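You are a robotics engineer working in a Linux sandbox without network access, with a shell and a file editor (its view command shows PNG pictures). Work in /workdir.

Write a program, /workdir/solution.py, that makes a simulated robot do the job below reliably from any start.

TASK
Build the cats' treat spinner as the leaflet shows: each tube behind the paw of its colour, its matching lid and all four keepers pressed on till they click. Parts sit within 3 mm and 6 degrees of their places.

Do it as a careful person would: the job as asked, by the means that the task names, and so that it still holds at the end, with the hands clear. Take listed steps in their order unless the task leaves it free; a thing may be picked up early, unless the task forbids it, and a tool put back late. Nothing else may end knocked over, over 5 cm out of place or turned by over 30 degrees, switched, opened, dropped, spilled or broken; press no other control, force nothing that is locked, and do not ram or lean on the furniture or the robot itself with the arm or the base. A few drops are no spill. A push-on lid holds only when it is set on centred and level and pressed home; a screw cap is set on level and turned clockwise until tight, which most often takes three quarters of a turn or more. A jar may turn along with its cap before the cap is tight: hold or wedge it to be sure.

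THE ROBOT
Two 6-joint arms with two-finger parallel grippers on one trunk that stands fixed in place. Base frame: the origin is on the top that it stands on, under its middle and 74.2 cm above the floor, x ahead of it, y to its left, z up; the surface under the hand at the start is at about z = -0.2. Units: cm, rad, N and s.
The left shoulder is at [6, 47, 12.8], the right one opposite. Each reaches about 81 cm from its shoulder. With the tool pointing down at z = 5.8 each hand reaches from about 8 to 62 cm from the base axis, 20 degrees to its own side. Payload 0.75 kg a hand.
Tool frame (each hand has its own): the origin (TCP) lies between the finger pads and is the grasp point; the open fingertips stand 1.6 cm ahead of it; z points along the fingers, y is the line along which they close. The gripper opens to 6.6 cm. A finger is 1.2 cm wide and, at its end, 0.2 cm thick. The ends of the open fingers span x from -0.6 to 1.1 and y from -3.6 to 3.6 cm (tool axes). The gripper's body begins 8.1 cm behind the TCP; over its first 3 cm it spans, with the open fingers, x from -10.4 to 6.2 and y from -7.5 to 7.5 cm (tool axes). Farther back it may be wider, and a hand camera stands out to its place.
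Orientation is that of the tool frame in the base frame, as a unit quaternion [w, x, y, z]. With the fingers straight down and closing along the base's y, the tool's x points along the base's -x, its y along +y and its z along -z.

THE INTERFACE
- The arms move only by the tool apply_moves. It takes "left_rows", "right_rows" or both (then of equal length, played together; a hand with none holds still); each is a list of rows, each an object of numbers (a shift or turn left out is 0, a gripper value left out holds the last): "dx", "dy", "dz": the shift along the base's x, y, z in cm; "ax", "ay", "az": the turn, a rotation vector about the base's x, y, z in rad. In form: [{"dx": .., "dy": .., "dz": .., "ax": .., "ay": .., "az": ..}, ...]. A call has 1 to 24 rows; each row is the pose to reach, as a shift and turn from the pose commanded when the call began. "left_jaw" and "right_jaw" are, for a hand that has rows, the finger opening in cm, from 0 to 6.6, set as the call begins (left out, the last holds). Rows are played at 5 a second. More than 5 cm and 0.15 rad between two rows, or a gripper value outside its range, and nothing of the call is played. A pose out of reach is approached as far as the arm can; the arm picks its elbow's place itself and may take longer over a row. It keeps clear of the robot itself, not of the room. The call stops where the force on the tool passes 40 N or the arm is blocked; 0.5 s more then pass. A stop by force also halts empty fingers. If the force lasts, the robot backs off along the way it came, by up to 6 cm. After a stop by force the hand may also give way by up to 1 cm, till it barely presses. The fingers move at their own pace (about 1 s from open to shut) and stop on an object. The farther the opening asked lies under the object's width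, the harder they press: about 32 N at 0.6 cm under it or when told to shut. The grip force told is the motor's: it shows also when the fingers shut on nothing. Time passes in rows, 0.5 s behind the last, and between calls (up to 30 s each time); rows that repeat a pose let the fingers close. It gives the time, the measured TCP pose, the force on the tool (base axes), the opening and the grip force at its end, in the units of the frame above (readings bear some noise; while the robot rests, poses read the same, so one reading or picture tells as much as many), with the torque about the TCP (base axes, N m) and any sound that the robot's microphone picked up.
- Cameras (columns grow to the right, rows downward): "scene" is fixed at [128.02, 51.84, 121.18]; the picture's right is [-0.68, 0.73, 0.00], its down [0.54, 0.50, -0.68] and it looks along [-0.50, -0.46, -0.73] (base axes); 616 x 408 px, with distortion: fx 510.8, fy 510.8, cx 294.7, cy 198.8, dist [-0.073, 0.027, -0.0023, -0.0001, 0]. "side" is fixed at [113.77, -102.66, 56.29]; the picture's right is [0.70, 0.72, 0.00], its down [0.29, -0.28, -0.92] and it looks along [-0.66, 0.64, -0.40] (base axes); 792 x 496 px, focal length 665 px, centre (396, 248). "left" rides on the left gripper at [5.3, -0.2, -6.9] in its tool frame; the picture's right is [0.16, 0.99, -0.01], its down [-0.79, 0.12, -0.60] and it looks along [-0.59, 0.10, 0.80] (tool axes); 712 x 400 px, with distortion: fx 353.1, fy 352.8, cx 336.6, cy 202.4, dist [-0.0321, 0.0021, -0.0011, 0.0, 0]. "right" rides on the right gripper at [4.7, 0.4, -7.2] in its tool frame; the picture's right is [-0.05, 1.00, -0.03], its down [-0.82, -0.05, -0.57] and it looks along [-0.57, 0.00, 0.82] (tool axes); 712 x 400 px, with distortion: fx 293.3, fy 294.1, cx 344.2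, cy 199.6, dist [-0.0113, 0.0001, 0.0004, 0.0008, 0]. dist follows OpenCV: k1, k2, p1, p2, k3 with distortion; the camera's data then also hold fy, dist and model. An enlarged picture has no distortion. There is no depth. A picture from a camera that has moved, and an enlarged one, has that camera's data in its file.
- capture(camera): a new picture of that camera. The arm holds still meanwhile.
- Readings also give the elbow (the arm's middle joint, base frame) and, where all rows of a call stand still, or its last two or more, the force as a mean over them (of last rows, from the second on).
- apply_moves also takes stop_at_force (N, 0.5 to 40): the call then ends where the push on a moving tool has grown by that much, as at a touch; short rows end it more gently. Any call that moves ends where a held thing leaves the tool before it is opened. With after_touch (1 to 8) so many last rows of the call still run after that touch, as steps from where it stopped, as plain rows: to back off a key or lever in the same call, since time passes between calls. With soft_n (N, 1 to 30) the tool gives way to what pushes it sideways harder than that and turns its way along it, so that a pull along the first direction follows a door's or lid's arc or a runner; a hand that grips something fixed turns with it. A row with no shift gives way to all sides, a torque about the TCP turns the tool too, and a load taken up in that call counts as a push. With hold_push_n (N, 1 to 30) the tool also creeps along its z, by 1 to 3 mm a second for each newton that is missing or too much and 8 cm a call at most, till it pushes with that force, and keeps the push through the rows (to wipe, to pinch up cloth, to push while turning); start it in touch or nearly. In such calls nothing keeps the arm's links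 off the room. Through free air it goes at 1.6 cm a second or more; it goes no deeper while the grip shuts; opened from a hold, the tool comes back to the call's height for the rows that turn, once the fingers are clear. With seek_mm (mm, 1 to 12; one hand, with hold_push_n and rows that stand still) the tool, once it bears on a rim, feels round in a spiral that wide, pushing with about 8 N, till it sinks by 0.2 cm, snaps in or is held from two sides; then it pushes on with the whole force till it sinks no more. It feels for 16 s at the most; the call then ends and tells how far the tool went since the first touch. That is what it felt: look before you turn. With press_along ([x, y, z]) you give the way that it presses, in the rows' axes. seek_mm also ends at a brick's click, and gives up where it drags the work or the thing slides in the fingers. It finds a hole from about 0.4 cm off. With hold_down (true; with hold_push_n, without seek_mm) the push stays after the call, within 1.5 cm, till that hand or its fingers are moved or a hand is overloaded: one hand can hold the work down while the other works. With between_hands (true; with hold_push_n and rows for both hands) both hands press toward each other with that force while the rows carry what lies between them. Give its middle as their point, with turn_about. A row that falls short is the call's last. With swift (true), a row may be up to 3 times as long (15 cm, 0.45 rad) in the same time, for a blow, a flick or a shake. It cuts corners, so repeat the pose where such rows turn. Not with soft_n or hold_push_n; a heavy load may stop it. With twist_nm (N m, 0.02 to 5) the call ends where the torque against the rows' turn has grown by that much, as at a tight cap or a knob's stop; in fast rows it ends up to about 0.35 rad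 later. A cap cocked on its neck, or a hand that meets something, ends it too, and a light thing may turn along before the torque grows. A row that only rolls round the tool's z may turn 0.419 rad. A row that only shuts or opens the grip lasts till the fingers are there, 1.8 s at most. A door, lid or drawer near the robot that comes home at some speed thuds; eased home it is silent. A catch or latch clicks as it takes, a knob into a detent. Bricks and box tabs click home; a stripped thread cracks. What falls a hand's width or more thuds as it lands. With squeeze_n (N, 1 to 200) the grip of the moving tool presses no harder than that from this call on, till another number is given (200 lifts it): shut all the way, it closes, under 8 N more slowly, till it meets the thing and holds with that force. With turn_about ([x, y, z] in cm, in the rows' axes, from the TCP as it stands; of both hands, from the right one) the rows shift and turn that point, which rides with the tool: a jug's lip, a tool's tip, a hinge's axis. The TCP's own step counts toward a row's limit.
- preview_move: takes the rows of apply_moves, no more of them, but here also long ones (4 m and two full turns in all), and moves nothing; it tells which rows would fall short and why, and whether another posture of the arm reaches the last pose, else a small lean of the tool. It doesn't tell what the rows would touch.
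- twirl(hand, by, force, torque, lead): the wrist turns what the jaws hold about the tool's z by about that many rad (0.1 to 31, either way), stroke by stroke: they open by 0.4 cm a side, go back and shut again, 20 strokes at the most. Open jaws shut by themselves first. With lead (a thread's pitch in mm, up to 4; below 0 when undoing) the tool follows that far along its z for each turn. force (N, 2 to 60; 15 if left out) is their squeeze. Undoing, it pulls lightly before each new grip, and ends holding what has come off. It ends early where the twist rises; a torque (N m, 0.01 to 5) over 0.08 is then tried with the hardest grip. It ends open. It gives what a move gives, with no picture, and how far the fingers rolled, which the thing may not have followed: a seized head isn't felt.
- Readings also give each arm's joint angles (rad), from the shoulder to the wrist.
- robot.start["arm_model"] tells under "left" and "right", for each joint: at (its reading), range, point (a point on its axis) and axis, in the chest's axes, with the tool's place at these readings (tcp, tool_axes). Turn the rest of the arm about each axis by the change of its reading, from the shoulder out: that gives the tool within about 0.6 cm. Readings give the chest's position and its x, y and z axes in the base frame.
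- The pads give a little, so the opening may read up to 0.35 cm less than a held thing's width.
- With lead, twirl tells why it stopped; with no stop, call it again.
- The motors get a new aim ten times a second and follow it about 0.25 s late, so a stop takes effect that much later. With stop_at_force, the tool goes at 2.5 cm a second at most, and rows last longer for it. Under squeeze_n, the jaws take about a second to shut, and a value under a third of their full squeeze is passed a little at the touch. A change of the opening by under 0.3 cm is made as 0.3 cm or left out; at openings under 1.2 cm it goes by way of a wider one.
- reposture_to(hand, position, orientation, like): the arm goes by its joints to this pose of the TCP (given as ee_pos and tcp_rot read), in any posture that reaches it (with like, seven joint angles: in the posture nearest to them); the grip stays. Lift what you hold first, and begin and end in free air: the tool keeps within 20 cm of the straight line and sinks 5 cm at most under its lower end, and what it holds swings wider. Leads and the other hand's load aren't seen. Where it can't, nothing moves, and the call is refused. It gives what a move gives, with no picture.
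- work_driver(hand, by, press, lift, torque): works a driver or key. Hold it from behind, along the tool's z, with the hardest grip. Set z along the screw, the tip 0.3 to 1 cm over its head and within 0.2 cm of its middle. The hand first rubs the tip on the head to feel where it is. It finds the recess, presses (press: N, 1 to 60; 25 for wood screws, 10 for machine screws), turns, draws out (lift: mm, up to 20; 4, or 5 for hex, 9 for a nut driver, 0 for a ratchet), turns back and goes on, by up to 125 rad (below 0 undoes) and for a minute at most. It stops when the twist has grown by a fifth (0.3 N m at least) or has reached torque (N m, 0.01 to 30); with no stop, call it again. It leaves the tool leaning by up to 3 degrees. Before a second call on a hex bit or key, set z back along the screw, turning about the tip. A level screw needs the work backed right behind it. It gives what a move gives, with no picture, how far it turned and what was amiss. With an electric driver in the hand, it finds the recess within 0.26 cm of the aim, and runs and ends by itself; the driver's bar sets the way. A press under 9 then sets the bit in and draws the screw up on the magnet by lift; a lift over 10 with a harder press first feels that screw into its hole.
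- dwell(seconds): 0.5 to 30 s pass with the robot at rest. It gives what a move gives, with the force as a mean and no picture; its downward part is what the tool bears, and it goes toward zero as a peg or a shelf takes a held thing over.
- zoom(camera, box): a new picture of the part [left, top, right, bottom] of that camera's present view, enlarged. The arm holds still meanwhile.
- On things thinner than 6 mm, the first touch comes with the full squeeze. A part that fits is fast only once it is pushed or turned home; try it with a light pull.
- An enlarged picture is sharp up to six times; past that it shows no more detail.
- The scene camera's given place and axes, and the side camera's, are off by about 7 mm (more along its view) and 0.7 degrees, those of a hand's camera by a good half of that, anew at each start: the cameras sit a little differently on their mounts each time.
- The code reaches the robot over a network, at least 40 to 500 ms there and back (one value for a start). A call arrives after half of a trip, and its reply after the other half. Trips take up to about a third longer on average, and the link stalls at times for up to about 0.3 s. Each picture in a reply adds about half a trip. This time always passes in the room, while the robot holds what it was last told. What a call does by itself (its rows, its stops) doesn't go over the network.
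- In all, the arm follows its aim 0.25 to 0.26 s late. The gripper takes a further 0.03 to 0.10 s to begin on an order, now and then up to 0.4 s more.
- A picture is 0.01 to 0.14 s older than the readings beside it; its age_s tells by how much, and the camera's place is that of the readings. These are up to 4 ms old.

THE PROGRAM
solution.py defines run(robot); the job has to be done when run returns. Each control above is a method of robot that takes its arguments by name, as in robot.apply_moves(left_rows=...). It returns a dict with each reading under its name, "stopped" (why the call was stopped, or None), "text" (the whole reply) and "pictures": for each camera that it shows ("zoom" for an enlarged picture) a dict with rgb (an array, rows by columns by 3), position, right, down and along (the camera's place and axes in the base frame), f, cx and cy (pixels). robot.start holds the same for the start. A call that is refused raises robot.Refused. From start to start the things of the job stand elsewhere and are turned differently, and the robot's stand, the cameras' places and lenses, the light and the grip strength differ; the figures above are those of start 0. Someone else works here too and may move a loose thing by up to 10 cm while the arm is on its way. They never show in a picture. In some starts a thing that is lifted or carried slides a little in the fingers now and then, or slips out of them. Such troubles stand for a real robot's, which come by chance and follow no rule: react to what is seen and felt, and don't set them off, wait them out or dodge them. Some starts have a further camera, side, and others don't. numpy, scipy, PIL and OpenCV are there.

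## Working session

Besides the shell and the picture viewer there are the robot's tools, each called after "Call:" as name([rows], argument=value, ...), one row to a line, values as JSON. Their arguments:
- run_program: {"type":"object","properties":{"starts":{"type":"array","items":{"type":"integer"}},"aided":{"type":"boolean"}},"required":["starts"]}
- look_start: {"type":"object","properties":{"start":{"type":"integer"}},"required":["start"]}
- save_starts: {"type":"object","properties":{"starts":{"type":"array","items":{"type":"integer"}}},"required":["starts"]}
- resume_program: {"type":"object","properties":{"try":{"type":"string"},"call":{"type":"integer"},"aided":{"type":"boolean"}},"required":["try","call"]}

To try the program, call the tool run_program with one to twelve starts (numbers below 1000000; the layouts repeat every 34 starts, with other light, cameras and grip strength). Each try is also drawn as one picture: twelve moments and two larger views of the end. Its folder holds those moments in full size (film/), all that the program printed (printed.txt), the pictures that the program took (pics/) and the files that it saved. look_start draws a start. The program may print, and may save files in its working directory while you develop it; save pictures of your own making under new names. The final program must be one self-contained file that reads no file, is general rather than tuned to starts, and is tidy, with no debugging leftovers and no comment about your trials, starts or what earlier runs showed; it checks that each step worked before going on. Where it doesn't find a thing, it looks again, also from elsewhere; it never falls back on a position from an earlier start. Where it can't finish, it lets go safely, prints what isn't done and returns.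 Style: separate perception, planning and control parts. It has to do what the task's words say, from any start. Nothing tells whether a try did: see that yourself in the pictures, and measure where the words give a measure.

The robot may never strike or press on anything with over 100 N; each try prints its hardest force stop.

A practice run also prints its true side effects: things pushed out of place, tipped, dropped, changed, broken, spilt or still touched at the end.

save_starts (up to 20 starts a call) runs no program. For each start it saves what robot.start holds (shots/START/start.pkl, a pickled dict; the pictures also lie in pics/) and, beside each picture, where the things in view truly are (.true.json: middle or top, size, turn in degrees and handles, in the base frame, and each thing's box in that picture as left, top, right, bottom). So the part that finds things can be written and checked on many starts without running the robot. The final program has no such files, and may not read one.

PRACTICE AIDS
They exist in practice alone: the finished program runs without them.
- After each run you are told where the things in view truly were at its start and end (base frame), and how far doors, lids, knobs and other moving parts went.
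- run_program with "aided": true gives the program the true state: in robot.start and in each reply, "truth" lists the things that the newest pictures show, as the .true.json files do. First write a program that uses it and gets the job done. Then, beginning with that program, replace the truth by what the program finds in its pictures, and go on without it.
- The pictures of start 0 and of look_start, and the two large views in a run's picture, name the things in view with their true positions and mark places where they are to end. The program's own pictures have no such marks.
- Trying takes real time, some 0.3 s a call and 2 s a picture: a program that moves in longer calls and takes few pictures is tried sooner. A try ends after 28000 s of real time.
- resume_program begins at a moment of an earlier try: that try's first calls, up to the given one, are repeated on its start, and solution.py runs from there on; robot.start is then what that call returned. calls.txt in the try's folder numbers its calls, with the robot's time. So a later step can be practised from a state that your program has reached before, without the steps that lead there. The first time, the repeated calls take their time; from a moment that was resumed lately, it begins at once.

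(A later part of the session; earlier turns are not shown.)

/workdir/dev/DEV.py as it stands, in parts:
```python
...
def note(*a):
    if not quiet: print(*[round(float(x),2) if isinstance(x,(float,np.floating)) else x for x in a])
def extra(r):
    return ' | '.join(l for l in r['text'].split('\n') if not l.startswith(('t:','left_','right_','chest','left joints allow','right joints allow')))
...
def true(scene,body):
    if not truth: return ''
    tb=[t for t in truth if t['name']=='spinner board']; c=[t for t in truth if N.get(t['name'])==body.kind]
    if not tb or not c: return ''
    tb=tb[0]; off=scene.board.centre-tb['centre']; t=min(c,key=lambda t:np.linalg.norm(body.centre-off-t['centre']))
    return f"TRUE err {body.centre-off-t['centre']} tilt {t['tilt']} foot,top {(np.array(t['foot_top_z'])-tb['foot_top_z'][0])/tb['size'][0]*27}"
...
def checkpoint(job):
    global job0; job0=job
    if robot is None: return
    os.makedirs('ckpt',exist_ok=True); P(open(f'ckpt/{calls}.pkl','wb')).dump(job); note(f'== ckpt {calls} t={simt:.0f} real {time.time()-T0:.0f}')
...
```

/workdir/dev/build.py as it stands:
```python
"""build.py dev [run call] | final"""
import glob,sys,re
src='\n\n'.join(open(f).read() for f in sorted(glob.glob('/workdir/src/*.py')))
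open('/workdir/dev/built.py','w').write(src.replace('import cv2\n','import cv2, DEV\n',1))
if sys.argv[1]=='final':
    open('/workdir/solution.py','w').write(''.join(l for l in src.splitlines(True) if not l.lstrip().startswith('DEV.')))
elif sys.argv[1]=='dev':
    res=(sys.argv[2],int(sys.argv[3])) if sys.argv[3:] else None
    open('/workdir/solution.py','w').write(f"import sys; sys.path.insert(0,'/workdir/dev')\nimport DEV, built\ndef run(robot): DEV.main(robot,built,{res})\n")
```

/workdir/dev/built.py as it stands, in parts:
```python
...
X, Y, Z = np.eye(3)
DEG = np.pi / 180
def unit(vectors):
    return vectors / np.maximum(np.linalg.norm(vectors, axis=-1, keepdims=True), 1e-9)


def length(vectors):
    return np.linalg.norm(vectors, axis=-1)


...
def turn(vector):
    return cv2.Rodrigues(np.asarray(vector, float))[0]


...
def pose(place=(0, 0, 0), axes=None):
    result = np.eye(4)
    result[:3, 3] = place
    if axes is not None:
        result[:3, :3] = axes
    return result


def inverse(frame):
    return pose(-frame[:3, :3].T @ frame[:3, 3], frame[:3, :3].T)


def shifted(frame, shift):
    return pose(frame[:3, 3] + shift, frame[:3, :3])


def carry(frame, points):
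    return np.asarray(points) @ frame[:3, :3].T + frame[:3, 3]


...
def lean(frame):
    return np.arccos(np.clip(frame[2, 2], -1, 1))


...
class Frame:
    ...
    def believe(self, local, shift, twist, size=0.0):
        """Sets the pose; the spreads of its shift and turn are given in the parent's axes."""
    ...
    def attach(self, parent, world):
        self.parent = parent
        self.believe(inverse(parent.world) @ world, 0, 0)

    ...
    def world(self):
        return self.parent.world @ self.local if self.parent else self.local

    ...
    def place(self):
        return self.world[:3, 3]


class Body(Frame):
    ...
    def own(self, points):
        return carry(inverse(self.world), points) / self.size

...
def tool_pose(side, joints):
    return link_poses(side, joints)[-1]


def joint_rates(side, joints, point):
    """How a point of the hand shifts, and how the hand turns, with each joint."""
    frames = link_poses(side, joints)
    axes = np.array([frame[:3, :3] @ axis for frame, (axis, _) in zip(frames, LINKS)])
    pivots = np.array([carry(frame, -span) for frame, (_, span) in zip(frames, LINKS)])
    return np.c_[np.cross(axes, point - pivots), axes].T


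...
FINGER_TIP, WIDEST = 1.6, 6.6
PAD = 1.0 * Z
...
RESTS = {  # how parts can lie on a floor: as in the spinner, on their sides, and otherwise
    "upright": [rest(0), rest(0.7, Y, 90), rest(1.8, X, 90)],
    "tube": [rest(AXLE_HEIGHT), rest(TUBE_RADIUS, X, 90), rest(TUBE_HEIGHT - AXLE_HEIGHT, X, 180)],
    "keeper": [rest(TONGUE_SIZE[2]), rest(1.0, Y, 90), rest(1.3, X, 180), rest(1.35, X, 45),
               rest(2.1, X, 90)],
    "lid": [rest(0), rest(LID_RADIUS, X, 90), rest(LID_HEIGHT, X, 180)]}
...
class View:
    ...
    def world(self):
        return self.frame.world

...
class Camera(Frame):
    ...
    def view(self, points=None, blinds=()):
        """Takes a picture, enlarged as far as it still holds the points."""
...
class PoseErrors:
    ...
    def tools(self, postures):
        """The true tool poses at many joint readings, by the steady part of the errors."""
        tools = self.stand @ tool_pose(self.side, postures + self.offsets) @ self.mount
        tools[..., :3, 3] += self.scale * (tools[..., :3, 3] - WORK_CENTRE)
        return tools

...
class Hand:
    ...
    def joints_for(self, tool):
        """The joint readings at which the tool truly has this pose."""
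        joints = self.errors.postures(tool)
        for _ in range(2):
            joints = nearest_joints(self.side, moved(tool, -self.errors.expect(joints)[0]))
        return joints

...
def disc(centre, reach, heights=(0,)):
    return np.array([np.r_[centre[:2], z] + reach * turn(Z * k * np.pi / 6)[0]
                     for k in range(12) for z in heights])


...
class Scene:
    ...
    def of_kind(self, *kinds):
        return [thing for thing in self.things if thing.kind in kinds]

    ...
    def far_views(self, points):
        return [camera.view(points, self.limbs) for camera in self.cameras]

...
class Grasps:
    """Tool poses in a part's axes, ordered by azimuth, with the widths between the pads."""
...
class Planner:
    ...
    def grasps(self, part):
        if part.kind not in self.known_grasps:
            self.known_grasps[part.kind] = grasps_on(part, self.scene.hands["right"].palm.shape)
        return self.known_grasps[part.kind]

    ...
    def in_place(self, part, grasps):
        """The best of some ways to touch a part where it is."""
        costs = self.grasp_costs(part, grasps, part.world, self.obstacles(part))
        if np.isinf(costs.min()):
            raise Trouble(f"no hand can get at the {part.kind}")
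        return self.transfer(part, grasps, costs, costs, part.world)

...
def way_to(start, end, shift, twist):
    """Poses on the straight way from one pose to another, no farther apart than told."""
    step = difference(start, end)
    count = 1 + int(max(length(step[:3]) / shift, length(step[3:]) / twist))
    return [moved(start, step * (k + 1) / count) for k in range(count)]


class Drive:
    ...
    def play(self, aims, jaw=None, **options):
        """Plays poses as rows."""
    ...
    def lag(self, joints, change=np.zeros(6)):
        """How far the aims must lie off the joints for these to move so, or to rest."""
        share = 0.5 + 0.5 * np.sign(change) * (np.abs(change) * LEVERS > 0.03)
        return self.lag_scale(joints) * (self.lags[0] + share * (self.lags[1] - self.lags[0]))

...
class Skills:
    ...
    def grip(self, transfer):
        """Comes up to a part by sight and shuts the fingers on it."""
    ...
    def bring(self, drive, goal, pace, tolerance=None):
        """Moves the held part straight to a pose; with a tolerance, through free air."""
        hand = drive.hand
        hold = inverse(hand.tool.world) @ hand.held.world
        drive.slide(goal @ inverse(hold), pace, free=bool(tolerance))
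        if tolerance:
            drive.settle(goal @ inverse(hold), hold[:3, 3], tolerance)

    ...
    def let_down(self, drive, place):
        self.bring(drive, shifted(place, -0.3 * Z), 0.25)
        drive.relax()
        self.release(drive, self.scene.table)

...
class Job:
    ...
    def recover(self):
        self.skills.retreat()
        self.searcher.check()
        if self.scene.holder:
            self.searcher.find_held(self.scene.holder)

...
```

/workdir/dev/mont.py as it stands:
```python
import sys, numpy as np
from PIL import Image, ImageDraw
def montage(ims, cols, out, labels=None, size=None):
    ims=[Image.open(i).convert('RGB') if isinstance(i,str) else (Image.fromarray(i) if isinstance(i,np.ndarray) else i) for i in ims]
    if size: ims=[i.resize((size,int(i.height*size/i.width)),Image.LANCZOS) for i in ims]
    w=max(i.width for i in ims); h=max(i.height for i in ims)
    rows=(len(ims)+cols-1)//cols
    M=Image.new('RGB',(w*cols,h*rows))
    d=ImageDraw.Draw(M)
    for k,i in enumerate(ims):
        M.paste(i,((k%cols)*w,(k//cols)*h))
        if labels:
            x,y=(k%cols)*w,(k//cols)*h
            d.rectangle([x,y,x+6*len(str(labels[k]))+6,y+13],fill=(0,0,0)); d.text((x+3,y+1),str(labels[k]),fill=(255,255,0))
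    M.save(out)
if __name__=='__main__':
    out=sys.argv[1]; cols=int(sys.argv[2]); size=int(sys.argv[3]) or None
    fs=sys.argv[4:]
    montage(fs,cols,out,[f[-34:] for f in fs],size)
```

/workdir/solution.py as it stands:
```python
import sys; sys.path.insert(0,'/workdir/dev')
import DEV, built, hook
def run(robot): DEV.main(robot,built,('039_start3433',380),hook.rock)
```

```bash
cd /workdir; python3 dev/mont.py view/a.jpg 2 960 runs/040_start3433/look/0{08,10,12,14}.jpg
```

```text
(no output)
```

View /workdir/view/a.jpg

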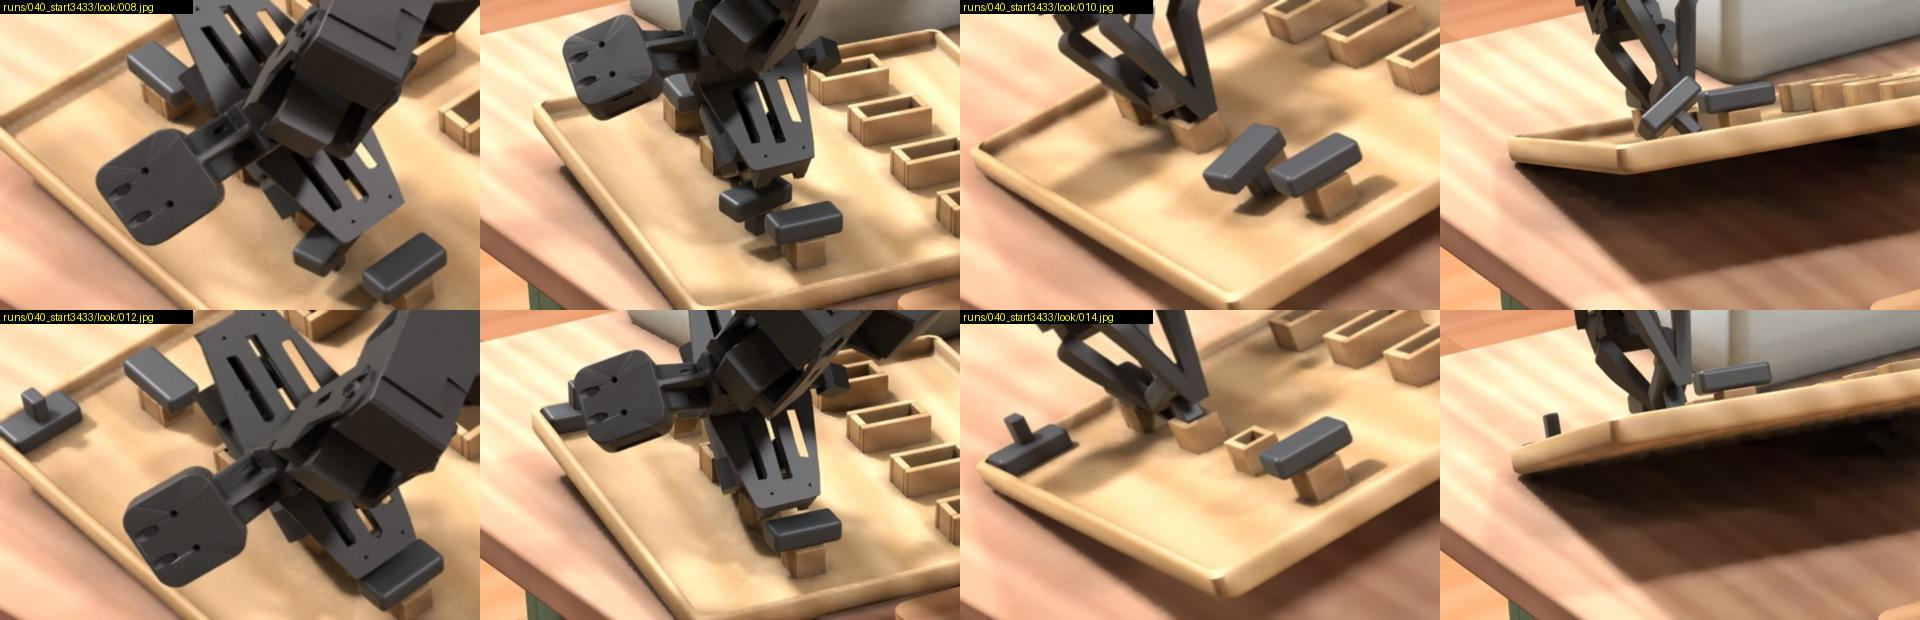

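```bash
cd /workdir/dev; cat > hook.py <<'E'
import DEV
from built import *
def survey(robot):
    job=Job(robot); job.survey(); DEV.checkpoint(job)
    for p in job.scene.of_kind(*RESTS): DEV.note('part',p.kind,DEV.true(job.scene,p))
def show(job,part,tag,pic=False):
    scene=job.scene; v=scene.far_views(disc(part.place,5,(0,5))); T=DEV.truth; d=job.skills.drives['right']
    k=min([t for t in T if 'keeper' in t['name']],key=lambda t:length(part.centre-t['centre'])); t=[t for t in T if 'tray' in t['name'] and t['centre'][1]<0][0]
    global Z0
    if tag=='grip': Z0=np.array(k['centre']),np.array(t['centre']),part.centre
    if pic:
        v.append(d.hand.camera.view(blinds=[])); DEV.count+=1; cv2.imwrite(f'look/{DEV.count:03d}.jpg',np.hstack([cv2.resize(x.rgb[...,::-1].astype("uint8"),(480,310)) for x in v]))
    print(f"{tag} #{DEV.count}: k{k['tilt']} {k['centre']-Z0[0]} belief {lean(part.world)/DEG:.0f} {part.centre-Z0[2]} tray{t['tilt']} {t['centre']-Z0[1]} w{d.hand.width} F{d.reply['right_force']} T{d.reply['right_wrist_torque']}")
def bear(drive,tool,point,force):
    hand=drive.hand; joints=hand.joints_for(tool)
    strain=-Z@joint_rates(drive.side,joints,point)[:3]/drive.STIFFNESS
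    aim=tool_pose(drive.side,joints+drive.lag(joints,joints-hand.joints)+force*strain)
    drive.play(way_to(drive.aim,aim,.5,.07))
def rock(job):
    sk,scene=job.skills,job.scene; tray=scene.trays['right']; DEV.quiet=True; DEV.record=lambda *a:0
    K=[k for k in scene.of_kind('keeper') if abs(k.world[:3,0]@tray.world[:3,0])>.95]
    for part in K:
      try:
        g=job.planner.grasps(part); g=Grasps(pose(-1.7*part.size*Z)@g.tools,g.widths,g.costs+9*(g.widths<3)+9*(g.tools[:,2,2]>-.99))
        tr=job.planner.in_place(part,g); drive=sk.grip(tr); hand=drive.hand; place=hand.tool.world@inverse(tr.grasp)
        hand.grip.believe(pose(PAD),0,0); part.attach(hand.grip,place); hand.held=part
        print('\nEXP',tray.own(part.place),place[:3,0],hand.joints); show(job,part,'grip',1)
        s=np.sign((tray.place-part.place)@hand.tool.world[:3,1])
        for k in range(9):
            tool=hand.tool.world; tip=carry(tool,FINGER_TIP*Z+s*hand.width/2*Y); axis=np.cross(Z,s*tool[:3,1])
            bear(drive,pose(tip,turn(unit(axis)*6.5*DEG*(k>0)))@pose(-tip)@tool,tip,10); show(job,part,k,k%2==0)
            if lean(part.world)>47*DEG: break
        sk.bring(drive,shifted(part.world,1.5*Z),1); show(job,part,'up',1)
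        sk.bring(drive,shifted(place,3*Z),1); show(job,part,'level',1)
        sk.bring(drive,shifted(place,-4.5*X+3*Z),1); sk.let_down(drive,shifted(place,-4.5*X))
      except Trouble as e:
        print('T',e,DEV.extra(drive.reply)); show(job,part,'T',1)
        if scene.holder: return
      job.recover()
E
python3 build.py dev; ./mk 039_start3433 380 rock
```

```text
(no output)
```

Call:
resume_program(try="039_start3433", call=380, aided=true)

```text
start 3433: the program ran to its end; ended at 498 s after 97 calls; force stops 0; side effects: none; picture: runs/044_start3433/film.png
truly, at the start (base frame, cm): spinner board middle [46.8, 2.7, 0.6], turned 3.0 degrees; slotted upright middle [43.7, -41.8, 6.5], turned 81.0 degrees; slotted upright middle [45.7, -32.8, 6.5], turned -98.0 degrees; slotted upright middle [45.4, -28.5, 6.5], turned -97.0 degrees; slotted upright middle [46.2, -21.8, 6.5], turned -97.0 degrees; treat tube middle [42.8, 20.6, 5.0], turned 5.0 degrees; treat tube middle [42.5, 35.5, 5.0], turned -64.0 degrees; treat tube middle [46.7, 28.0, 5.0], turned -40.0 degrees; black keeper middle [55.7, -43.3, 1.3], turned -7.0 degrees; black keeper middle [56.5, -36.6, 1.3], turned -7.0 degrees; black keeper middle [58.9, -27.9, 1.3], turned 100.0 degrees; black keeper middle [58.1, -23.3, 1.3], turned 83.0 degrees; tube lid middle [54.0, 27.0, 0.4], turned -157.0 degrees; tube lid middle [53.1, 36.7, 0.4], turned -28.0 degrees; tube lid middle [56.4, 19.1, 0.4], turned 68.0 degrees; green shorts middle [29.4, -64.8, 2.8], its own corners (two of the hem, then the upper outer ends) [[25.7, -69.9, -0.3], [36.6, -67.3, -0.3], [38.4, -69.5, 2.2], [25.7, -73.8, -0.1]], the middle of its top edge [38.0, -65.2, 4.1], 19% lying open
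truly, at the end (base frame, cm): spinner board middle [44.8, -5.1, 0.6], turned -3.0 degrees; slotted upright middle [48.5, -5.3, 6.8], turned -2.0 degrees; slotted upright middle [41.1, -5.0, 6.8], turned 177.0 degrees; slotted upright middle [33.8, -4.7, 6.8], turned 177.0 degrees; slotted upright middle [55.8, -5.6, 6.8], turned -3.0 degrees; treat tube middle [37.4, -4.9, 9.5], turned -3.0 degrees; treat tube middle [44.8, -5.2, 9.5], turned -3.0 degrees; treat tube middle [52.1, -5.5, 9.5], turned -2.0 degrees; black keeper middle [51.1, -43.4, 1.3], turned -7.0 degrees; black keeper middle [51.9, -36.9, 2.2], turned -7.0 degrees; black keeper middle [55.8, -28.0, 1.0], turned 91.0 degrees; black keeper middle [53.7, -23.5, 1.3], turned 83.0 degrees; tube lid middle [54.0, 27.0, 0.4], turned -157.0 degrees; tube lid middle [53.1, 36.7, 0.4], turned -28.0 degrees; tube lid middle [56.4, 19.1, 0.4], turned 68.0 degrees; green shorts middle [29.4, -64.8, 2.8], its own corners (two of the hem, then the upper outer ends) [[25.7, -69.9, -0.3], [36.6, -67.3, -0.3], [38.4, -69.5, 2.2], [25.7, -73.8, -0.1]], the middle of its top edge [38.0, -65.2, 4.1], 19% lying open
```

```bash
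cd /workdir; cat runs/044*/log.txt | cut -c1-200
```

```text
EXP [ 5.93 -3.66  2.17] [-0.99  0.13  0.04] [ 0.21  0.71  1.2  -0.02  1.25  0.4 ]
grip #3: k0 [0. 0. 0.] belief 2 [0. 0. 0.] tray0 [0. 0. 0.] w4.02 F[0.8, 0.2, 0.6] T[0.09, -0.03, 0.2]
0 #4: k0 [0. 0. 0.] belief 2 [-0.   -0.   -0.01] tray0 [0. 0. 0.] w4.02 F[-1.6, 0.6, 6.1] T[0.2, 0.01, 0.07]
1 #4: k4 [0.  0.  0.1] belief 7 [-0.    0.02 -0.04] tray0 [0. 0. 0.] w4.02 F[-6.8, -2.9, 9.0] T[1.29, -0.41, 0.22]
2 #5: k8 [0.  0.1 0.2] belief 13 [0.03 0.13 0.12] tray0 [0. 0. 0.] w4.06 F[-6.6, -3.0, 12.2] T[1.25, -0.13, 0.25]
3 #5: k14 [0.  0.2 0.2] belief 19 [0.07 0.27 0.29] tray0 [0. 0. 0.] w4.06 F[-6.6, -3.7, 12.4] T[1.17, -0.11, 0.34]
4 #6: k19 [0.  0.3 0.3] belief 25 [0.09 0.44 0.45] tray0 [0. 0. 0.] w4.1 F[-9.6, -4.6, 13.9] T[1.21, -0.28, 0.33]
5 #6: k26 [0.  0.4 0.4] belief 31 [0.15 0.59 0.6 ] tray0 [0.1 0.  0. ] w4.1 F[-8.9, -5.2, 13.6] T[1.37, -0.26, 0.45]
6 #7: k33 [0.1 0.5 0.5] belief 37 [0.2  0.7  0.68] tray0 [0.1 0.  0. ] w4.1 F[-11.3, -4.3, 14.9] T[1.04, -0.13, 0.48]
7 #7: k37 [0.5 0.7 0.8] belief 41 [0.59 0.96 0.91] tray1 [0.4 0.1 0.1] w4.1 F[-11.2, -7.1, 16.4] T[3.24, -1.23, 0.79]
8 #8: k40 [0.9 0.9 1.7] belief 44 [1.1  1.23 1.8 ] tray3 [0.8 0.2 0.8] w4.1 F[-11.0, -5.7, 19.3] T[3.74, -1.19, 0.72]
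up #9: k40 [0.9 0.9 2.4] belief 44 [1.13 1.23 2.62] tray4 [0.9 0.2 1.3] w4.1 F[14.8, 7.5, -7.2] T[-0.06, -0.06, -0.1]
level #10: k3 [-0.1 -0.2  2.2] belief 3 [-0.03 -0.28  2.55] tray3 [ 0.  -0.1  1.1] w4.1 F[10.5, 2.2, -5.7] T[-0.39, -0.01, 0.0]
T the keeper is not seen where it should be 
T #13: k0 [-5.4 -6.8  0. ] belief 1 [-0.92 -6.64 -0.09] tray0 [-4.5 -0.1  0. ] w6.47 F[-7.7, -0.1, -1.1] T[-0.01, 0.02, 0.1]
```

```bash
cd /workdir; python3 dev/mont.py view/a.jpg 1 1440 runs/044_start3433/look/0{03,07,08,10}.jpg
```

```text
(no output)
```

View /workdir/view/a.jpg

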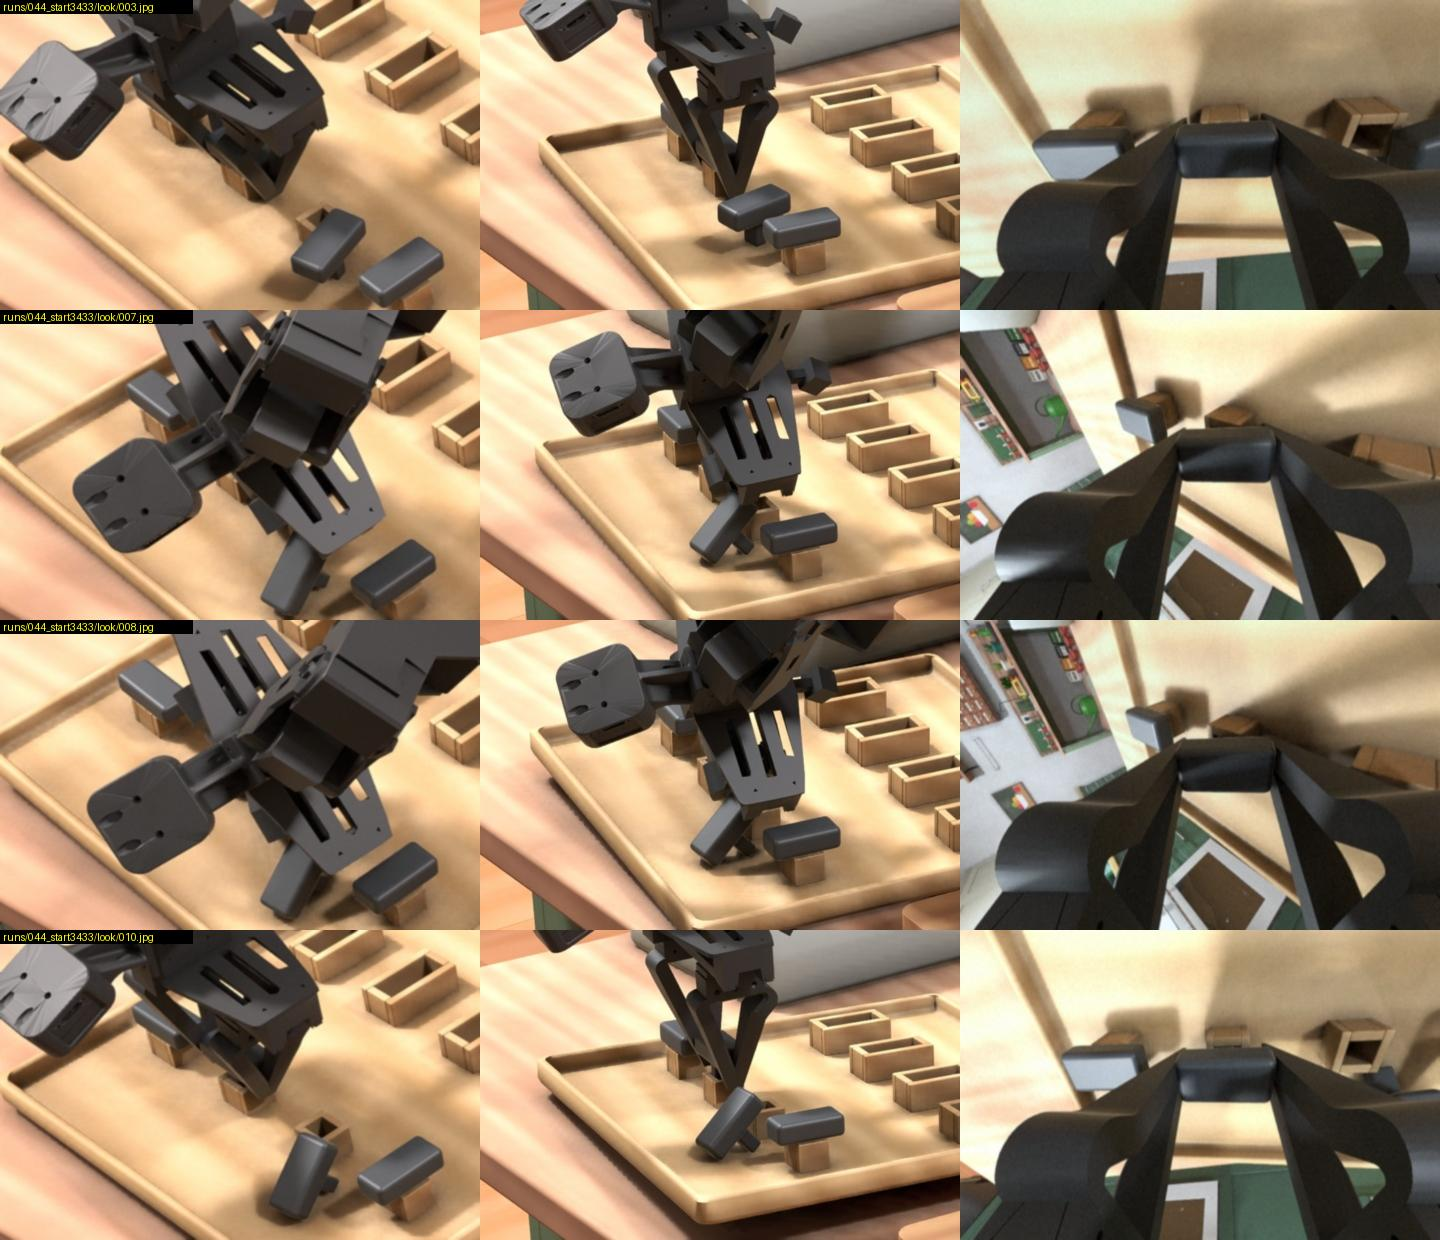

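```bash
cd /workdir/dev; cat >> hook.py <<'E'
def brief(job,part,tag):
    job.scene.cameras[-1].view(disc(part.place,5,(0,5))); T=DEV.truth; d=job.skills.drives['right']
    k=min([t for t in T if 'keeper' in t['name']],key=lambda t:length(part.centre-t['centre'])); t=[t for t in T if 'tray' in t['name'] and t['centre'][1]<0][0]
    print(f"[{tag}: k{k['tilt']} t{t['tilt']} up{k['centre'][2]-Z0[0][2]:.1f} tr{t['centre'][2]-Z0[1][2]:.1f} T{d.reply['right_wrist_torque'][0]:.1f}]",end=' ')
def rock(job):
    sk,scene=job.skills,job.scene; tray=scene.trays['right']; DEV.quiet=True; DEV.record=lambda *a:0
    K=[k for k in scene.of_kind('keeper') if abs(k.world[:3,0]@tray.world[:3,0])>.95]
    for part,amp in zip(K,((38,-24),(38,-10))):
      try:
        g=job.planner.grasps(part); g=Grasps(pose(-.3*Z)@g.tools,g.widths,g.costs+9*(g.widths<3)+9*(g.tools[:,2,2]>-.99))
        tr=job.planner.in_place(part,g); drive=sk.grip(tr); hand=drive.hand; place=hand.tool.world@inverse(tr.grasp)
        hand.grip.believe(pose(PAD),0,0); part.attach(hand.grip,place); hand.held=part
        print('\nEXP',tray.own(part.place),place[:3,0],hand.joints); show(job,part,'grip',1)
        s=np.sign((tray.place-part.place)@hand.tool.world[:3,1]); axis=unit(np.cross(Z,s*hand.tool.world[:3,1]))
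        for k in range(10):
            tool=hand.tool.world; tip=part.place+s*1.1*tool[:3,1]
            bear(drive,pose(tip,turn(axis*8*DEG*(k>0)))@pose(-tip)@tool,tip,9); brief(job,part,k)
            if lean(part.world)>49*DEG: break
        show(job,part,'pried',1)
        at=lambda a,h: shifted(pose(place[:3,3]-1.4*Z,turn(axis*a*DEG))@pose(1.4*Z-place[:3,3])@place,h*Z)
        for k in range(7):
            for a in (amp[1],amp[0],0): sk.bring(drive,at(a,1.6+.1*k+.6*(a==0)),1); brief(job,part,a)
            print()
        sk.bring(drive,shifted(place,3*Z),1); show(job,part,'level',1)
        sk.bring(drive,shifted(place,-4.5*X+3*Z),1); sk.let_down(drive,shifted(place,-4.5*X))
      except Trouble as e:
        print('T',e,DEV.extra(drive.reply)); show(job,part,'T',1)
        if scene.holder: return
      job.recover()
E

```

```text
(no output)
```

Call:
resume_program(try="039_start3433", call=380, aided=true)

```text
start 3433: the program ran to its end; ended at 550 s after 125 calls; force stops 0; side effects: none; picture: runs/045_start3433/film.png
truly, at the start (base frame, cm): spinner board middle [46.8, 2.7, 0.6], turned 3.0 degrees; slotted upright middle [43.7, -41.8, 6.5], turned 81.0 degrees; slotted upright middle [45.7, -32.8, 6.5], turned -98.0 degrees; slotted upright middle [45.4, -28.5, 6.5], turned -97.0 degrees; slotted upright middle [46.2, -21.8, 6.5], turned -97.0 degrees; treat tube middle [42.8, 20.6, 5.0], turned 5.0 degrees; treat tube middle [42.5, 35.5, 5.0], turned -64.0 degrees; treat tube middle [46.7, 28.0, 5.0], turned -40.0 degrees; black keeper middle [55.7, -43.3, 1.3], turned -7.0 degrees; black keeper middle [56.5, -36.6, 1.3], turned -7.0 degrees; black keeper middle [58.9, -27.9, 1.3], turned 100.0 degrees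; black keeper middle [58.1, -23.3, 1.3], turned 83.0 degrees; tube lid middle [54.0, 27.0, 0.4], turned -157.0 degrees; tube lid middle [53.1, 36.7, 0.4], turned -28.0 degrees; tube lid middle [56.4, 19.1, 0.4], turned 68.0 degrees; green shorts middle [29.4, -64.8, 2.8], its own corners (two of the hem, then the upper outer ends) [[25.7, -69.9, -0.3], [36.6, -67.3, -0.3], [38.4, -69.5, 2.2], [25.7, -73.8, -0.1]], the middle of its top edge [38.0, -65.2, 4.1], 19% lying open
truly, at the end (base frame, cm): spinner board middle [44.8, -5.1, 0.6], turned -3.0 degrees; slotted upright middle [48.5, -5.3, 6.8], turned -2.0 degrees; slotted upright middle [41.1, -5.0, 6.8], turned 177.0 degrees; slotted upright middle [33.8, -4.7, 6.8], turned 177.0 degrees; slotted upright middle [55.8, -5.6, 6.8], turned -3.0 degrees; treat tube middle [37.4, -4.9, 9.5], turned -3.0 degrees; treat tube middle [44.8, -5.2, 9.5], turned -3.0 degrees; treat tube middle [52.1, -5.5, 9.5], turned -2.0 degrees; black keeper middle [50.9, -43.1, 1.3], turned -9.0 degrees; black keeper middle [52.0, -36.6, 2.7], turned -9.0 degrees; black keeper middle [54.7, -27.7, 1.3], turned 98.0 degrees; black keeper middle [54.1, -23.2, 1.3], turned 81.0 degrees; tube lid middle [54.0, 27.0, 0.4], turned -157.0 degrees; tube lid middle [53.1, 36.7, 0.4], turned -28.0 degrees; tube lid middle [56.4, 19.1, 0.4], turned 68.0 degrees; green shorts middle [29.4, -64.8, 2.8], its own corners (two of the hem, then the upper outer ends) [[25.7, -69.9, -0.3], [36.6, -67.3, -0.3], [38.4, -69.5, 2.2], [25.7, -73.8, -0.1]], the middle of its top edge [38.0, -65.2, 4.1], 19% lying open
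```

```bash
cd /workdir; cat runs/045*/log.txt | cut -c1-400
```

```text
EXP [ 5.7  -3.65  1.91] [-0.99  0.13  0.05] [0.2  0.69 1.19 0.01 1.28 0.39]
grip #3: k0 [0. 0. 0.] belief 3 [0. 0. 0.] tray0 [0. 0. 0.] w4.29 F[3.1, 0.2, 3.5] T[-0.01, 0.12, -0.02]
[0: k0 t0 up0.0 tr0.0 T-0.0] [1: k3 t0 up0.1 tr0.0 T0.5] [2: k5 t0 up0.1 tr0.0 T0.4] [3: k7 t0 up0.1 tr0.0 T0.3] [4: k12 t0 up0.2 tr0.0 T0.9] [5: k18 t0 up0.3 tr0.0 T1.0] [6: k25 t0 up0.4 tr0.0 T2.5] [7: k28 t2 up1.0 tr0.4 T4.1] [8: k30 t3 up1.4 tr0.8 T4.3] [9: k31 t4 up1.9 tr1.1 T4.2] pried #4: k31 [0.2 0.8 1.8] belief 51 [0.31 0.03 1.67] tray4 [0.2 0.2 1.1] w4.21 F[1.8, 0.3, 19.0] T[4.25, 0.61, 
[-24: k43 t9 up2.3 tr2.4 T-1.1] [38: k18 t1 up1.0 tr0.2 T0.3] [0: k19 t6 up2.1 tr1.6 T-0.3] 
[-24: k42 t8 up2.2 tr2.1 T-0.8] [38: k18 t1 up1.3 tr0.3 T0.3] [0: k19 t5 up2.2 tr1.5 T-0.3] 
[-24: k42 t7 up2.1 tr1.7 T-0.7] [38: k19 t1 up1.3 tr0.3 T0.2] [0: k18 t5 up2.3 tr1.5 T-0.3] 
[-24: k42 t6 up2.0 tr1.5 T-0.5] [38: k19 t1 up1.4 tr0.3 T0.2] [0: k18 t4 up2.4 tr1.4 T-0.3] 
[-24: k42 t5 up1.9 tr1.3 T-0.5] [38: k19 t1 up1.5 tr0.3 T0.2] [0: k18 t3 up2.5 tr1.2 T-0.3] 
[-24: k42 t4 up2.0 tr1.1 T-0.5] [38: k19 t1 up1.6 tr0.3 T0.2] [0: k18 t3 up2.6 tr1.1 T-0.3] 
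[-24: k42 t3 up2.1 tr1.0 T-0.4] [38: k19 t1 up1.7 tr0.3 T0.2] [0: k18 t3 up2.7 tr0.9 T-0.3] 
level #5: k18 [-0.2  0.1  3.1] belief 3 [-0.21 -0.23  2.38] tray4 [0.1 0.3 1.2] w4.21 F[3.2, 0.2, -7.7] T[-0.02, -0.12, 0.12]
T the keeper is not seen where it should be 
T #8: k0 [-5.6 -6.5  0. ] belief 1 [-0.67 -6.55  0.17] tray0 [-4.3  0.4  0. ] w6.51 F[-8.0, -0.8, 0.6] T[-0.04, 0.09, 0.09]
```

```bash
cd /workdir; sed -n 260,470p src/40_scene.py; grep -n "class Hand" -A75 src/35_robot_model.py | cut -d- -f2- | sed -n 1,76p
```

```text
        agreement = lambda body: sum(map(self.aim_camera, self.views, [body] * 2, sightings))
        scene.board = max([board, board.twin(board.local @ rest(0, Z, 180))], key=agreement)
        agreement(scene.board)
        scene.things.append(scene.board)
        self.adjust()
        return True

    def find_tray(self, side):
        scene, found = self.scene, []
        middle = scene.board.place + 4 * X + 32 * np.sign(SHOULDERS[side]) * Y
        views = scene.far_views(disc(middle, 32))
        holders = side == "right"
        for size in [scene.board.size] if holders else np.linspace(0.91, 1.08, 7):
            model = Body("tray", tray_shape(holders), parent=scene.table, size=size)
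            poses = spun(rest(0), middle, 360 if holders else 90, 3)
            found += self.candidates(views, model, poses, 20, 0.6, 6 if holders else 2, sizing=0.01)
        scene.trays[side] = self.adopt(views, found, 0.1)
        if not scene.trays[side]:
            raise Trouble(f"the {side} tray is not to be seen")
        return scene.trays[side]

    def find_bystander(self, kind, shape, middle, reach, least):
        """Seeks round a place for a big thing that the arms have to keep clear of."""
        views = self.scene.far_views(disc(middle, reach + 14, (0, shape.high[2])))
        model, poses = Body(kind, shape, parent=self.scene.table), spun(rest(0), middle, 80, 4)
        self.adopt(views, self.candidates(views, model, poses, reach, 1.0, 6, sizing=0.03), least)

    def lacking(self, sides=tuple(KIT)):
        """A model for each part of the kit that the scene does not hold."""
        scene = self.scene
        return [model for side in sides for kind, shape, number in KIT[side]
                for model in [Body(kind, shape, parent=scene.table, gauge=scene.board)]
                * (number - sum(part.shape.tone == shape.tone for part in scene.of_kind(kind)))]

    def find_standing(self, side, views, least):
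        """Seeks the lacking parts as they are laid out: standing on their tray."""
        tray, lacking, found = self.scene.trays[side], self.lacking([side]), {}
        for model in lacking:
            if model not in found:
                poses = model.resting(RESTS[model.kind][0], (*tray.place[:2], tray.size * TRAY_FLOOR), 15)
                found[model] = self.candidates(
                    views, model, poses, 16, 0.25, 4 if side == "left" else 18,
                    tipping=0.06 if model.kind == "keeper" else 0.01)
            self.adopt(views, found[model], least)

    def tray_views(self, side):
        place = self.scene.trays[side].place
        return self.scene.far_views(np.r_[disc(place, 17), disc(place, 14, (14.5,))])

    def find_rest(self):
        """Finds what the fixed cameras show round the board."""
        for side in KIT:
            self.find_tray(side)
            views = self.tray_views(side)
            self.views += views
            self.adjust()
            self.find_standing(side, views, 0.3)
            self.adjust()
        board, tray = self.scene.board, self.scene.trays["right"]
        self.find_bystander("leaflet", leaflet_shape(), board.place - 20 * X, 28, 0.1)
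        self.find_bystander("basket", basket_shape(), tray.place - (20, 32, 0), 14, 0.22)

    def glance(self, hand):
        """Adds what a hand's camera shows from where it is."""
        twin = hand.frozen()
        view = twin.camera.view(blinds=twin.fingers)
        for tries in (5000, 1500):
            align([view], self.scene.landmarks, self.scene.things, twin.tool, tries)
        refine([view], self.scene.landmarks, self.scene.things, [twin.tool])
        self.glances.append((twin, view))

    def complete(self):
        """Checks and sharpens the survey with the glances, and fixes the cameras' poses."""
        scene = self.scene
        DEV.record(self)
        self.adjust()
        for part in scene.of_kind(*RESTS):
            share, seen = support(self.close_views, part, scene.things)
            if self.merit(self.views, part) < 0.4 or (share < 0.4 and seen > 10):
                DEV.note('WEED', part.kind, part.place, share, seen)
                scene.things.remove(part)
        for side in KIT:
            if self.lacking([side]):
                self.find_standing(side, self.tray_views(side), 0.38)
        self.adjust()
        DEV.drawn(scene, self.views + self.close_views, 'survey')
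        for camera in scene.cameras:
            camera.believe(camera.local, 0.05, 0.0004)
        for hand, view in self.glances:
            DEV.note('glance', hand.side, scene.agreement([view]), hand.tool.offset()[:6] * [1, 1, 1, 57, 57, 57])
            if scene.agreement([view]) > 0.45:
                hand.learn()
        paws = self.read_paws()
        self.views, self.glances = [], []
        return paws

    def read_paws(self):
        """The paws' colours along the board, told apart by how much redder than green they are."""
        board, redness = self.scene.board, np.zeros(3)
        spots = np.array(list(itertools.product(*[np.linspace(-1.2, 1.2, 9)] * 2, [BOARD_TOP])))
        stickers = carry(board.world, board.size * np.array(
            [spots + ((k - 1) * PITCH, PAW_ROW, 0) for k in range(3)]))
        for view in self.views + self.close_views:
            points, eye = stickers.reshape(-1, 3), view.world[:3, 3]
            hidden = np.any([body.hides(points, eye) for body in self.scene.things], axis=0)
            if view in self.close_views:
                hidden |= np.any([body.hides(points, eye) for body in view.blinds], axis=0)
            shown = (view.shows(points) & ~hidden).reshape(3, -1)
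            tint = (view.colours(points) @ (1, -1, 0)).reshape(3, -1)
            redness += np.sum(shown * (tint - np.median(tint[shown] if shown.any() else 0)), axis=1)
        DEV.note('paws', redness)
        return [("teal", "yellow", "orange")[rank] for rank in redness.argsort().argsort()]


class Searcher(Surveyor):
    """Finds things again that have been moved, dropped or shifted in the fingers."""

    def views_of(self, thing):
        """Pictures that show the thing: earlier ones if there are, else new ones."""
        scene = self.scene
        views = {view.frame: view for view in self.views if view.shows(thing.skin()).mean() > 0.9}
        if len(views) == len(scene.cameras):
            return list(views.values())
        self.views += scene.far_views(np.r_[disc(thing.place, 19), disc(thing.place, 12, (16,))])
        return self.views[-len(scene.cameras):]

    def follow_base(self, base):
        """Brings the board or a tray up to date, however far it has been pushed."""
        scene, views = self.scene, self.views_of(base)
        if self.merit(views, self.fit(views, base, (0.3, 0.3, 0), 0.03 * Z)) > PLAIN[base.kind]:
            return
        views, k = scene.far_views(disc(base.place, 30)), scene.things.index(base)
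        scene.things.remove(base)
        poses = spun(rest(base.local[2, 3]), base.place, step=4)
        found = self.candidates(views, base.twin(base.local), poses, 14, 0.6, 6)
        best = max([base, *found], key=lambda body: self.merit(views, body) + 0.04 * (body is base))
        DEV.note('follow', base.kind, difference(base.local, best.local), self.merit(views, best))
        base.local = best.local
        scene.things.insert(k, base)

    def check(self):
        """Looks at everything again, and gives up the parts that are no longer where they were."""
        scene, self.views, self.glances = self.scene, [], []
        for base in scene.of_kind("board", "tray"):
            self.follow_base(base)
        for part in [thing for thing in scene.landmarks if thing.kind in RESTS]:
            views = self.views_of(part)
            if part.parent is scene.table:
                self.fit(views, part, (0.3, 0.3, 0.05), (0.03, 0.03, 0.1))
                share, seen = support(views, part, scene.things)
                gone = (share * seen + 6) / (seen + 6) < 0.5
            else:
                seated = part.local
                self.fit(views, part, 0.15, 0.03)
                shares, seen = np.transpose([support([view], part, scene.things) for view in views])
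                DEV.note('  seated', part.kind, shares, seen, part.offset()[:6] * [1, 1, 1, 57, 57, 57])
                part.local, gone = seated, shares.max() < 0.33 and seen.sum() > 30
            if gone:
                DEV.note('GONE', part.kind, part.place, self.merit(views, part))
                scene.lose(part)

    def find_held(self, hand):
        """Seeks the pose of a part that has slid or swung between the fingers."""
        scene, part, start = self.scene, hand.held, hand.grip.local
        views = [*scene.far_views(disc(part.centre, 9, part.centre[2] + np.array([-8, 8]))),
                 hand.camera.view(blinds=scene.limbs)]
        swings = [rest(0, Y, angle) for angle in sorted(range(-80, 81, 16), key=abs)]
        hand.grip.believe(start, (0.6, 0.1, 0.6), 0.12)
        scene.best_fit(views, part, hand.grip,
                       [grip @ swing for grip in hand.sagged((0, 1.5, 3)) for swing in swings])
        DEV.note('held', self.merit(views, part), to_twist(inverse(start) @ hand.grip.local))
        if self.merit(views, part) < 0.4:
            hand.grip.local = start

    def polish(self, views, body):
        """Fits copies from scattered starts, since the body may lean on something."""
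        random, top = np.random.default_rng(0), self.merit(views, body)
        for _ in range(16):
            centre = pose(body.size * (body.shape.low + body.shape.high) / 2)
            step = from_twist(random.normal(0, np.repeat((0.4, 0.2), 3)))
            trial = self.fit(views, body.twin(body.local @ centre @ step @ inverse(centre)), 0.5, 0.15)
            if self.merit(views, trial) > top and self.is_free(trial):
                body, top = trial, self.merit(views, trial)
        return body

    def find_astray(self, model, middle, guesses):
        """Seeks a part round a place, however it lies; gives a merit, the part and its views."""
        scene = self.scene
        views = scene.far_views(disc(middle, 17, (0, 14)))
        found = [self.fit(views, model.twin(inverse(scene.table.world) @ guess), 0.3, 0.08)
                 for guess in guesses]
        floors = np.unique(scene.floor([disc(middle, reach) for reach in (0, 7, 14)]))
        for floor, way in itertools.product(floors, RESTS[model.kind]):
            poses = model.resting(way, (*middle[:2], floor), 20 if model.kind in PRESSED else 10)
            for group in filter(None, (views, self.close_views[-1:])):
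                found += self.candidates(group, model, poses, 15, 0.35, 3, tipping=0.1)
        found = sorted(filter(self.is_free, found), key=lambda body: -self.merit(views, body))
        found = [self.polish(views, body) for body in found[:3]]
        best = max(found, key=lambda body: self.merit(views, body), default=None)
        DEV.note('astray', np.array([self.merit(views, body) for body in found]))
        if best is None or self.merit(views, best) < 0.33:
            return 0.0, None, views
        centre = pose(best.size * (best.shape.low + best.shape.high) / 2)
        around = best.centre + 2.5 * (best.skin() - best.centre)
        views = scene.far_views(around) + [hand.camera.view(around, hand.fingers) for hand, _ in self.glances[-1:]]
        found = [self.fit(views, best.twin(best.local @ centre @ rest(0, X, angle) @ inverse(centre)), 0.15, 0.06)
                 for angle in (0, 180)]
        best = max(found, key=lambda body: self.merit(views, body) + 0.02 * body.world[2, 2])
        DEV.note('FOUND', best.kind, best.place, lean(best.world) / DEG, np.array([self.merit(views, b) for b in found]), DEV.true(scene, best)); DEV.drawn(scene, views, 'astray', [best])
        return self.merit(views, best), best, views
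98:class Hand:
    """What is known of one arm: its readings, its true pose and what it holds."""

    def __init__(self, robot, side):
        self.side, self.errors, self.tool, self.held = side, PoseErrors(side), Frame(), None
        self.grip = Frame(pose(PAD), self.tool)
        self.fingers = [Body("finger", finger_shape(sign), parent=self.tool, margin=0.1)
                        for sign in (1, -1)]
        self.links = {k: Body("link", shape) for k, shape in LINK_SHAPES.items()}
        self.read(robot.start)
        self.camera = Camera(robot, side, self.tool)
        self.camera.believe(inverse(self.reading) @ self.camera.local, 0.4, 0.006)
        self.palm = Body("palm", palm_shape(self.camera.local), parent=self.tool)

    @property
    def bodies(self):
        return [*self.fingers, self.palm, *self.links.values()]

    def read(self, reply):
        place, rotation, self.width = (
            reply[f"{self.side}_{name}"] for name in ("ee_pos", "tcp_rot", "grip_width"))
        self.reading = pose(place, Rotation.from_quat(np.roll(rotation, -1)).as_matrix())
        self.joints = solve_joints(self.side, self.reading)
        for finger, sign in zip(self.fingers, (1, -1)):
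            finger.local = pose(sign * self.width / 2 * Y)
        frames = link_poses(self.side, self.joints)
        for k, link in self.links.items():
            link.local = frames[k]
        self.predict()

    def predict(self):
        error, cov = self.errors.expect(self.joints)
        self.tool.believe(moved(self.reading, error), 0, 0)
        axes = np.kron(np.eye(2), self.tool.local[:3, :3])
        self.tool.cov[:6, :6] = axes.T @ cov @ axes

    def learn(self):
        """Takes the tool's pose, as just fitted to the pictures, into the model of errors."""
        axes = np.kron(np.eye(2), self.tool.local[:3, :3])
        self.errors.learn(self.joints, difference(self.reading, self.tool.local),
                          2 * axes @ self.tool.fitted_cov[:6, :6] @ axes.T)

    def frozen(self):
        """A copy that stays as the hand is now, so that its pose can be fitted later."""
        twin = copy.copy(self)
        twin.tool, twin.camera, *twin.fingers = map(copy.copy, [self.tool, self.camera, *self.fingers])
        for frame in [twin.camera, *twin.fingers]:
            frame.parent = twin.tool
        return twin

    def sagged(self, depths):
        """The grip's poses if the held part has slid down by these depths."""
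        return [shifted(self.grip.local, -depth * self.tool.world[2, :3]) for depth in depths]

    def joints_for(self, tool):
        """The joint readings at which the tool truly has this pose."""
        joints = self.errors.postures(tool)
        for _ in range(2):
            joints = nearest_joints(self.side, moved(tool, -self.errors.expect(joints)[0]))
        return joints

    def finger_view(self):
        """A picture by the hand's camera, with the fingers as they are now."""
        return self.camera.view(), [copy.copy(finger) for finger in self.fingers]

    def fit_camera(self, fingers):
        """Finds how the camera sits on its bracket, given the fingers in each of some views."""
        camera, trials, views = self.camera, [], list(fingers)
        for view in views:
            camera.local = camera.mean
            align([view], fingers[view], [], camera, 6000)
            refine([view], fingers[view], [], [camera], (6.0, 3.0, 1.5))
            shares = [support([each], finger, [])[0] for each in views for finger in fingers[each]]
            trials.append((np.mean(shares), camera.local))
        share, camera.local = max(trials, key=lambda trial: trial[0])
        DEV.note('camera', self.side, np.array([t[0] for t in trials]), camera.offset()[:3])
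```

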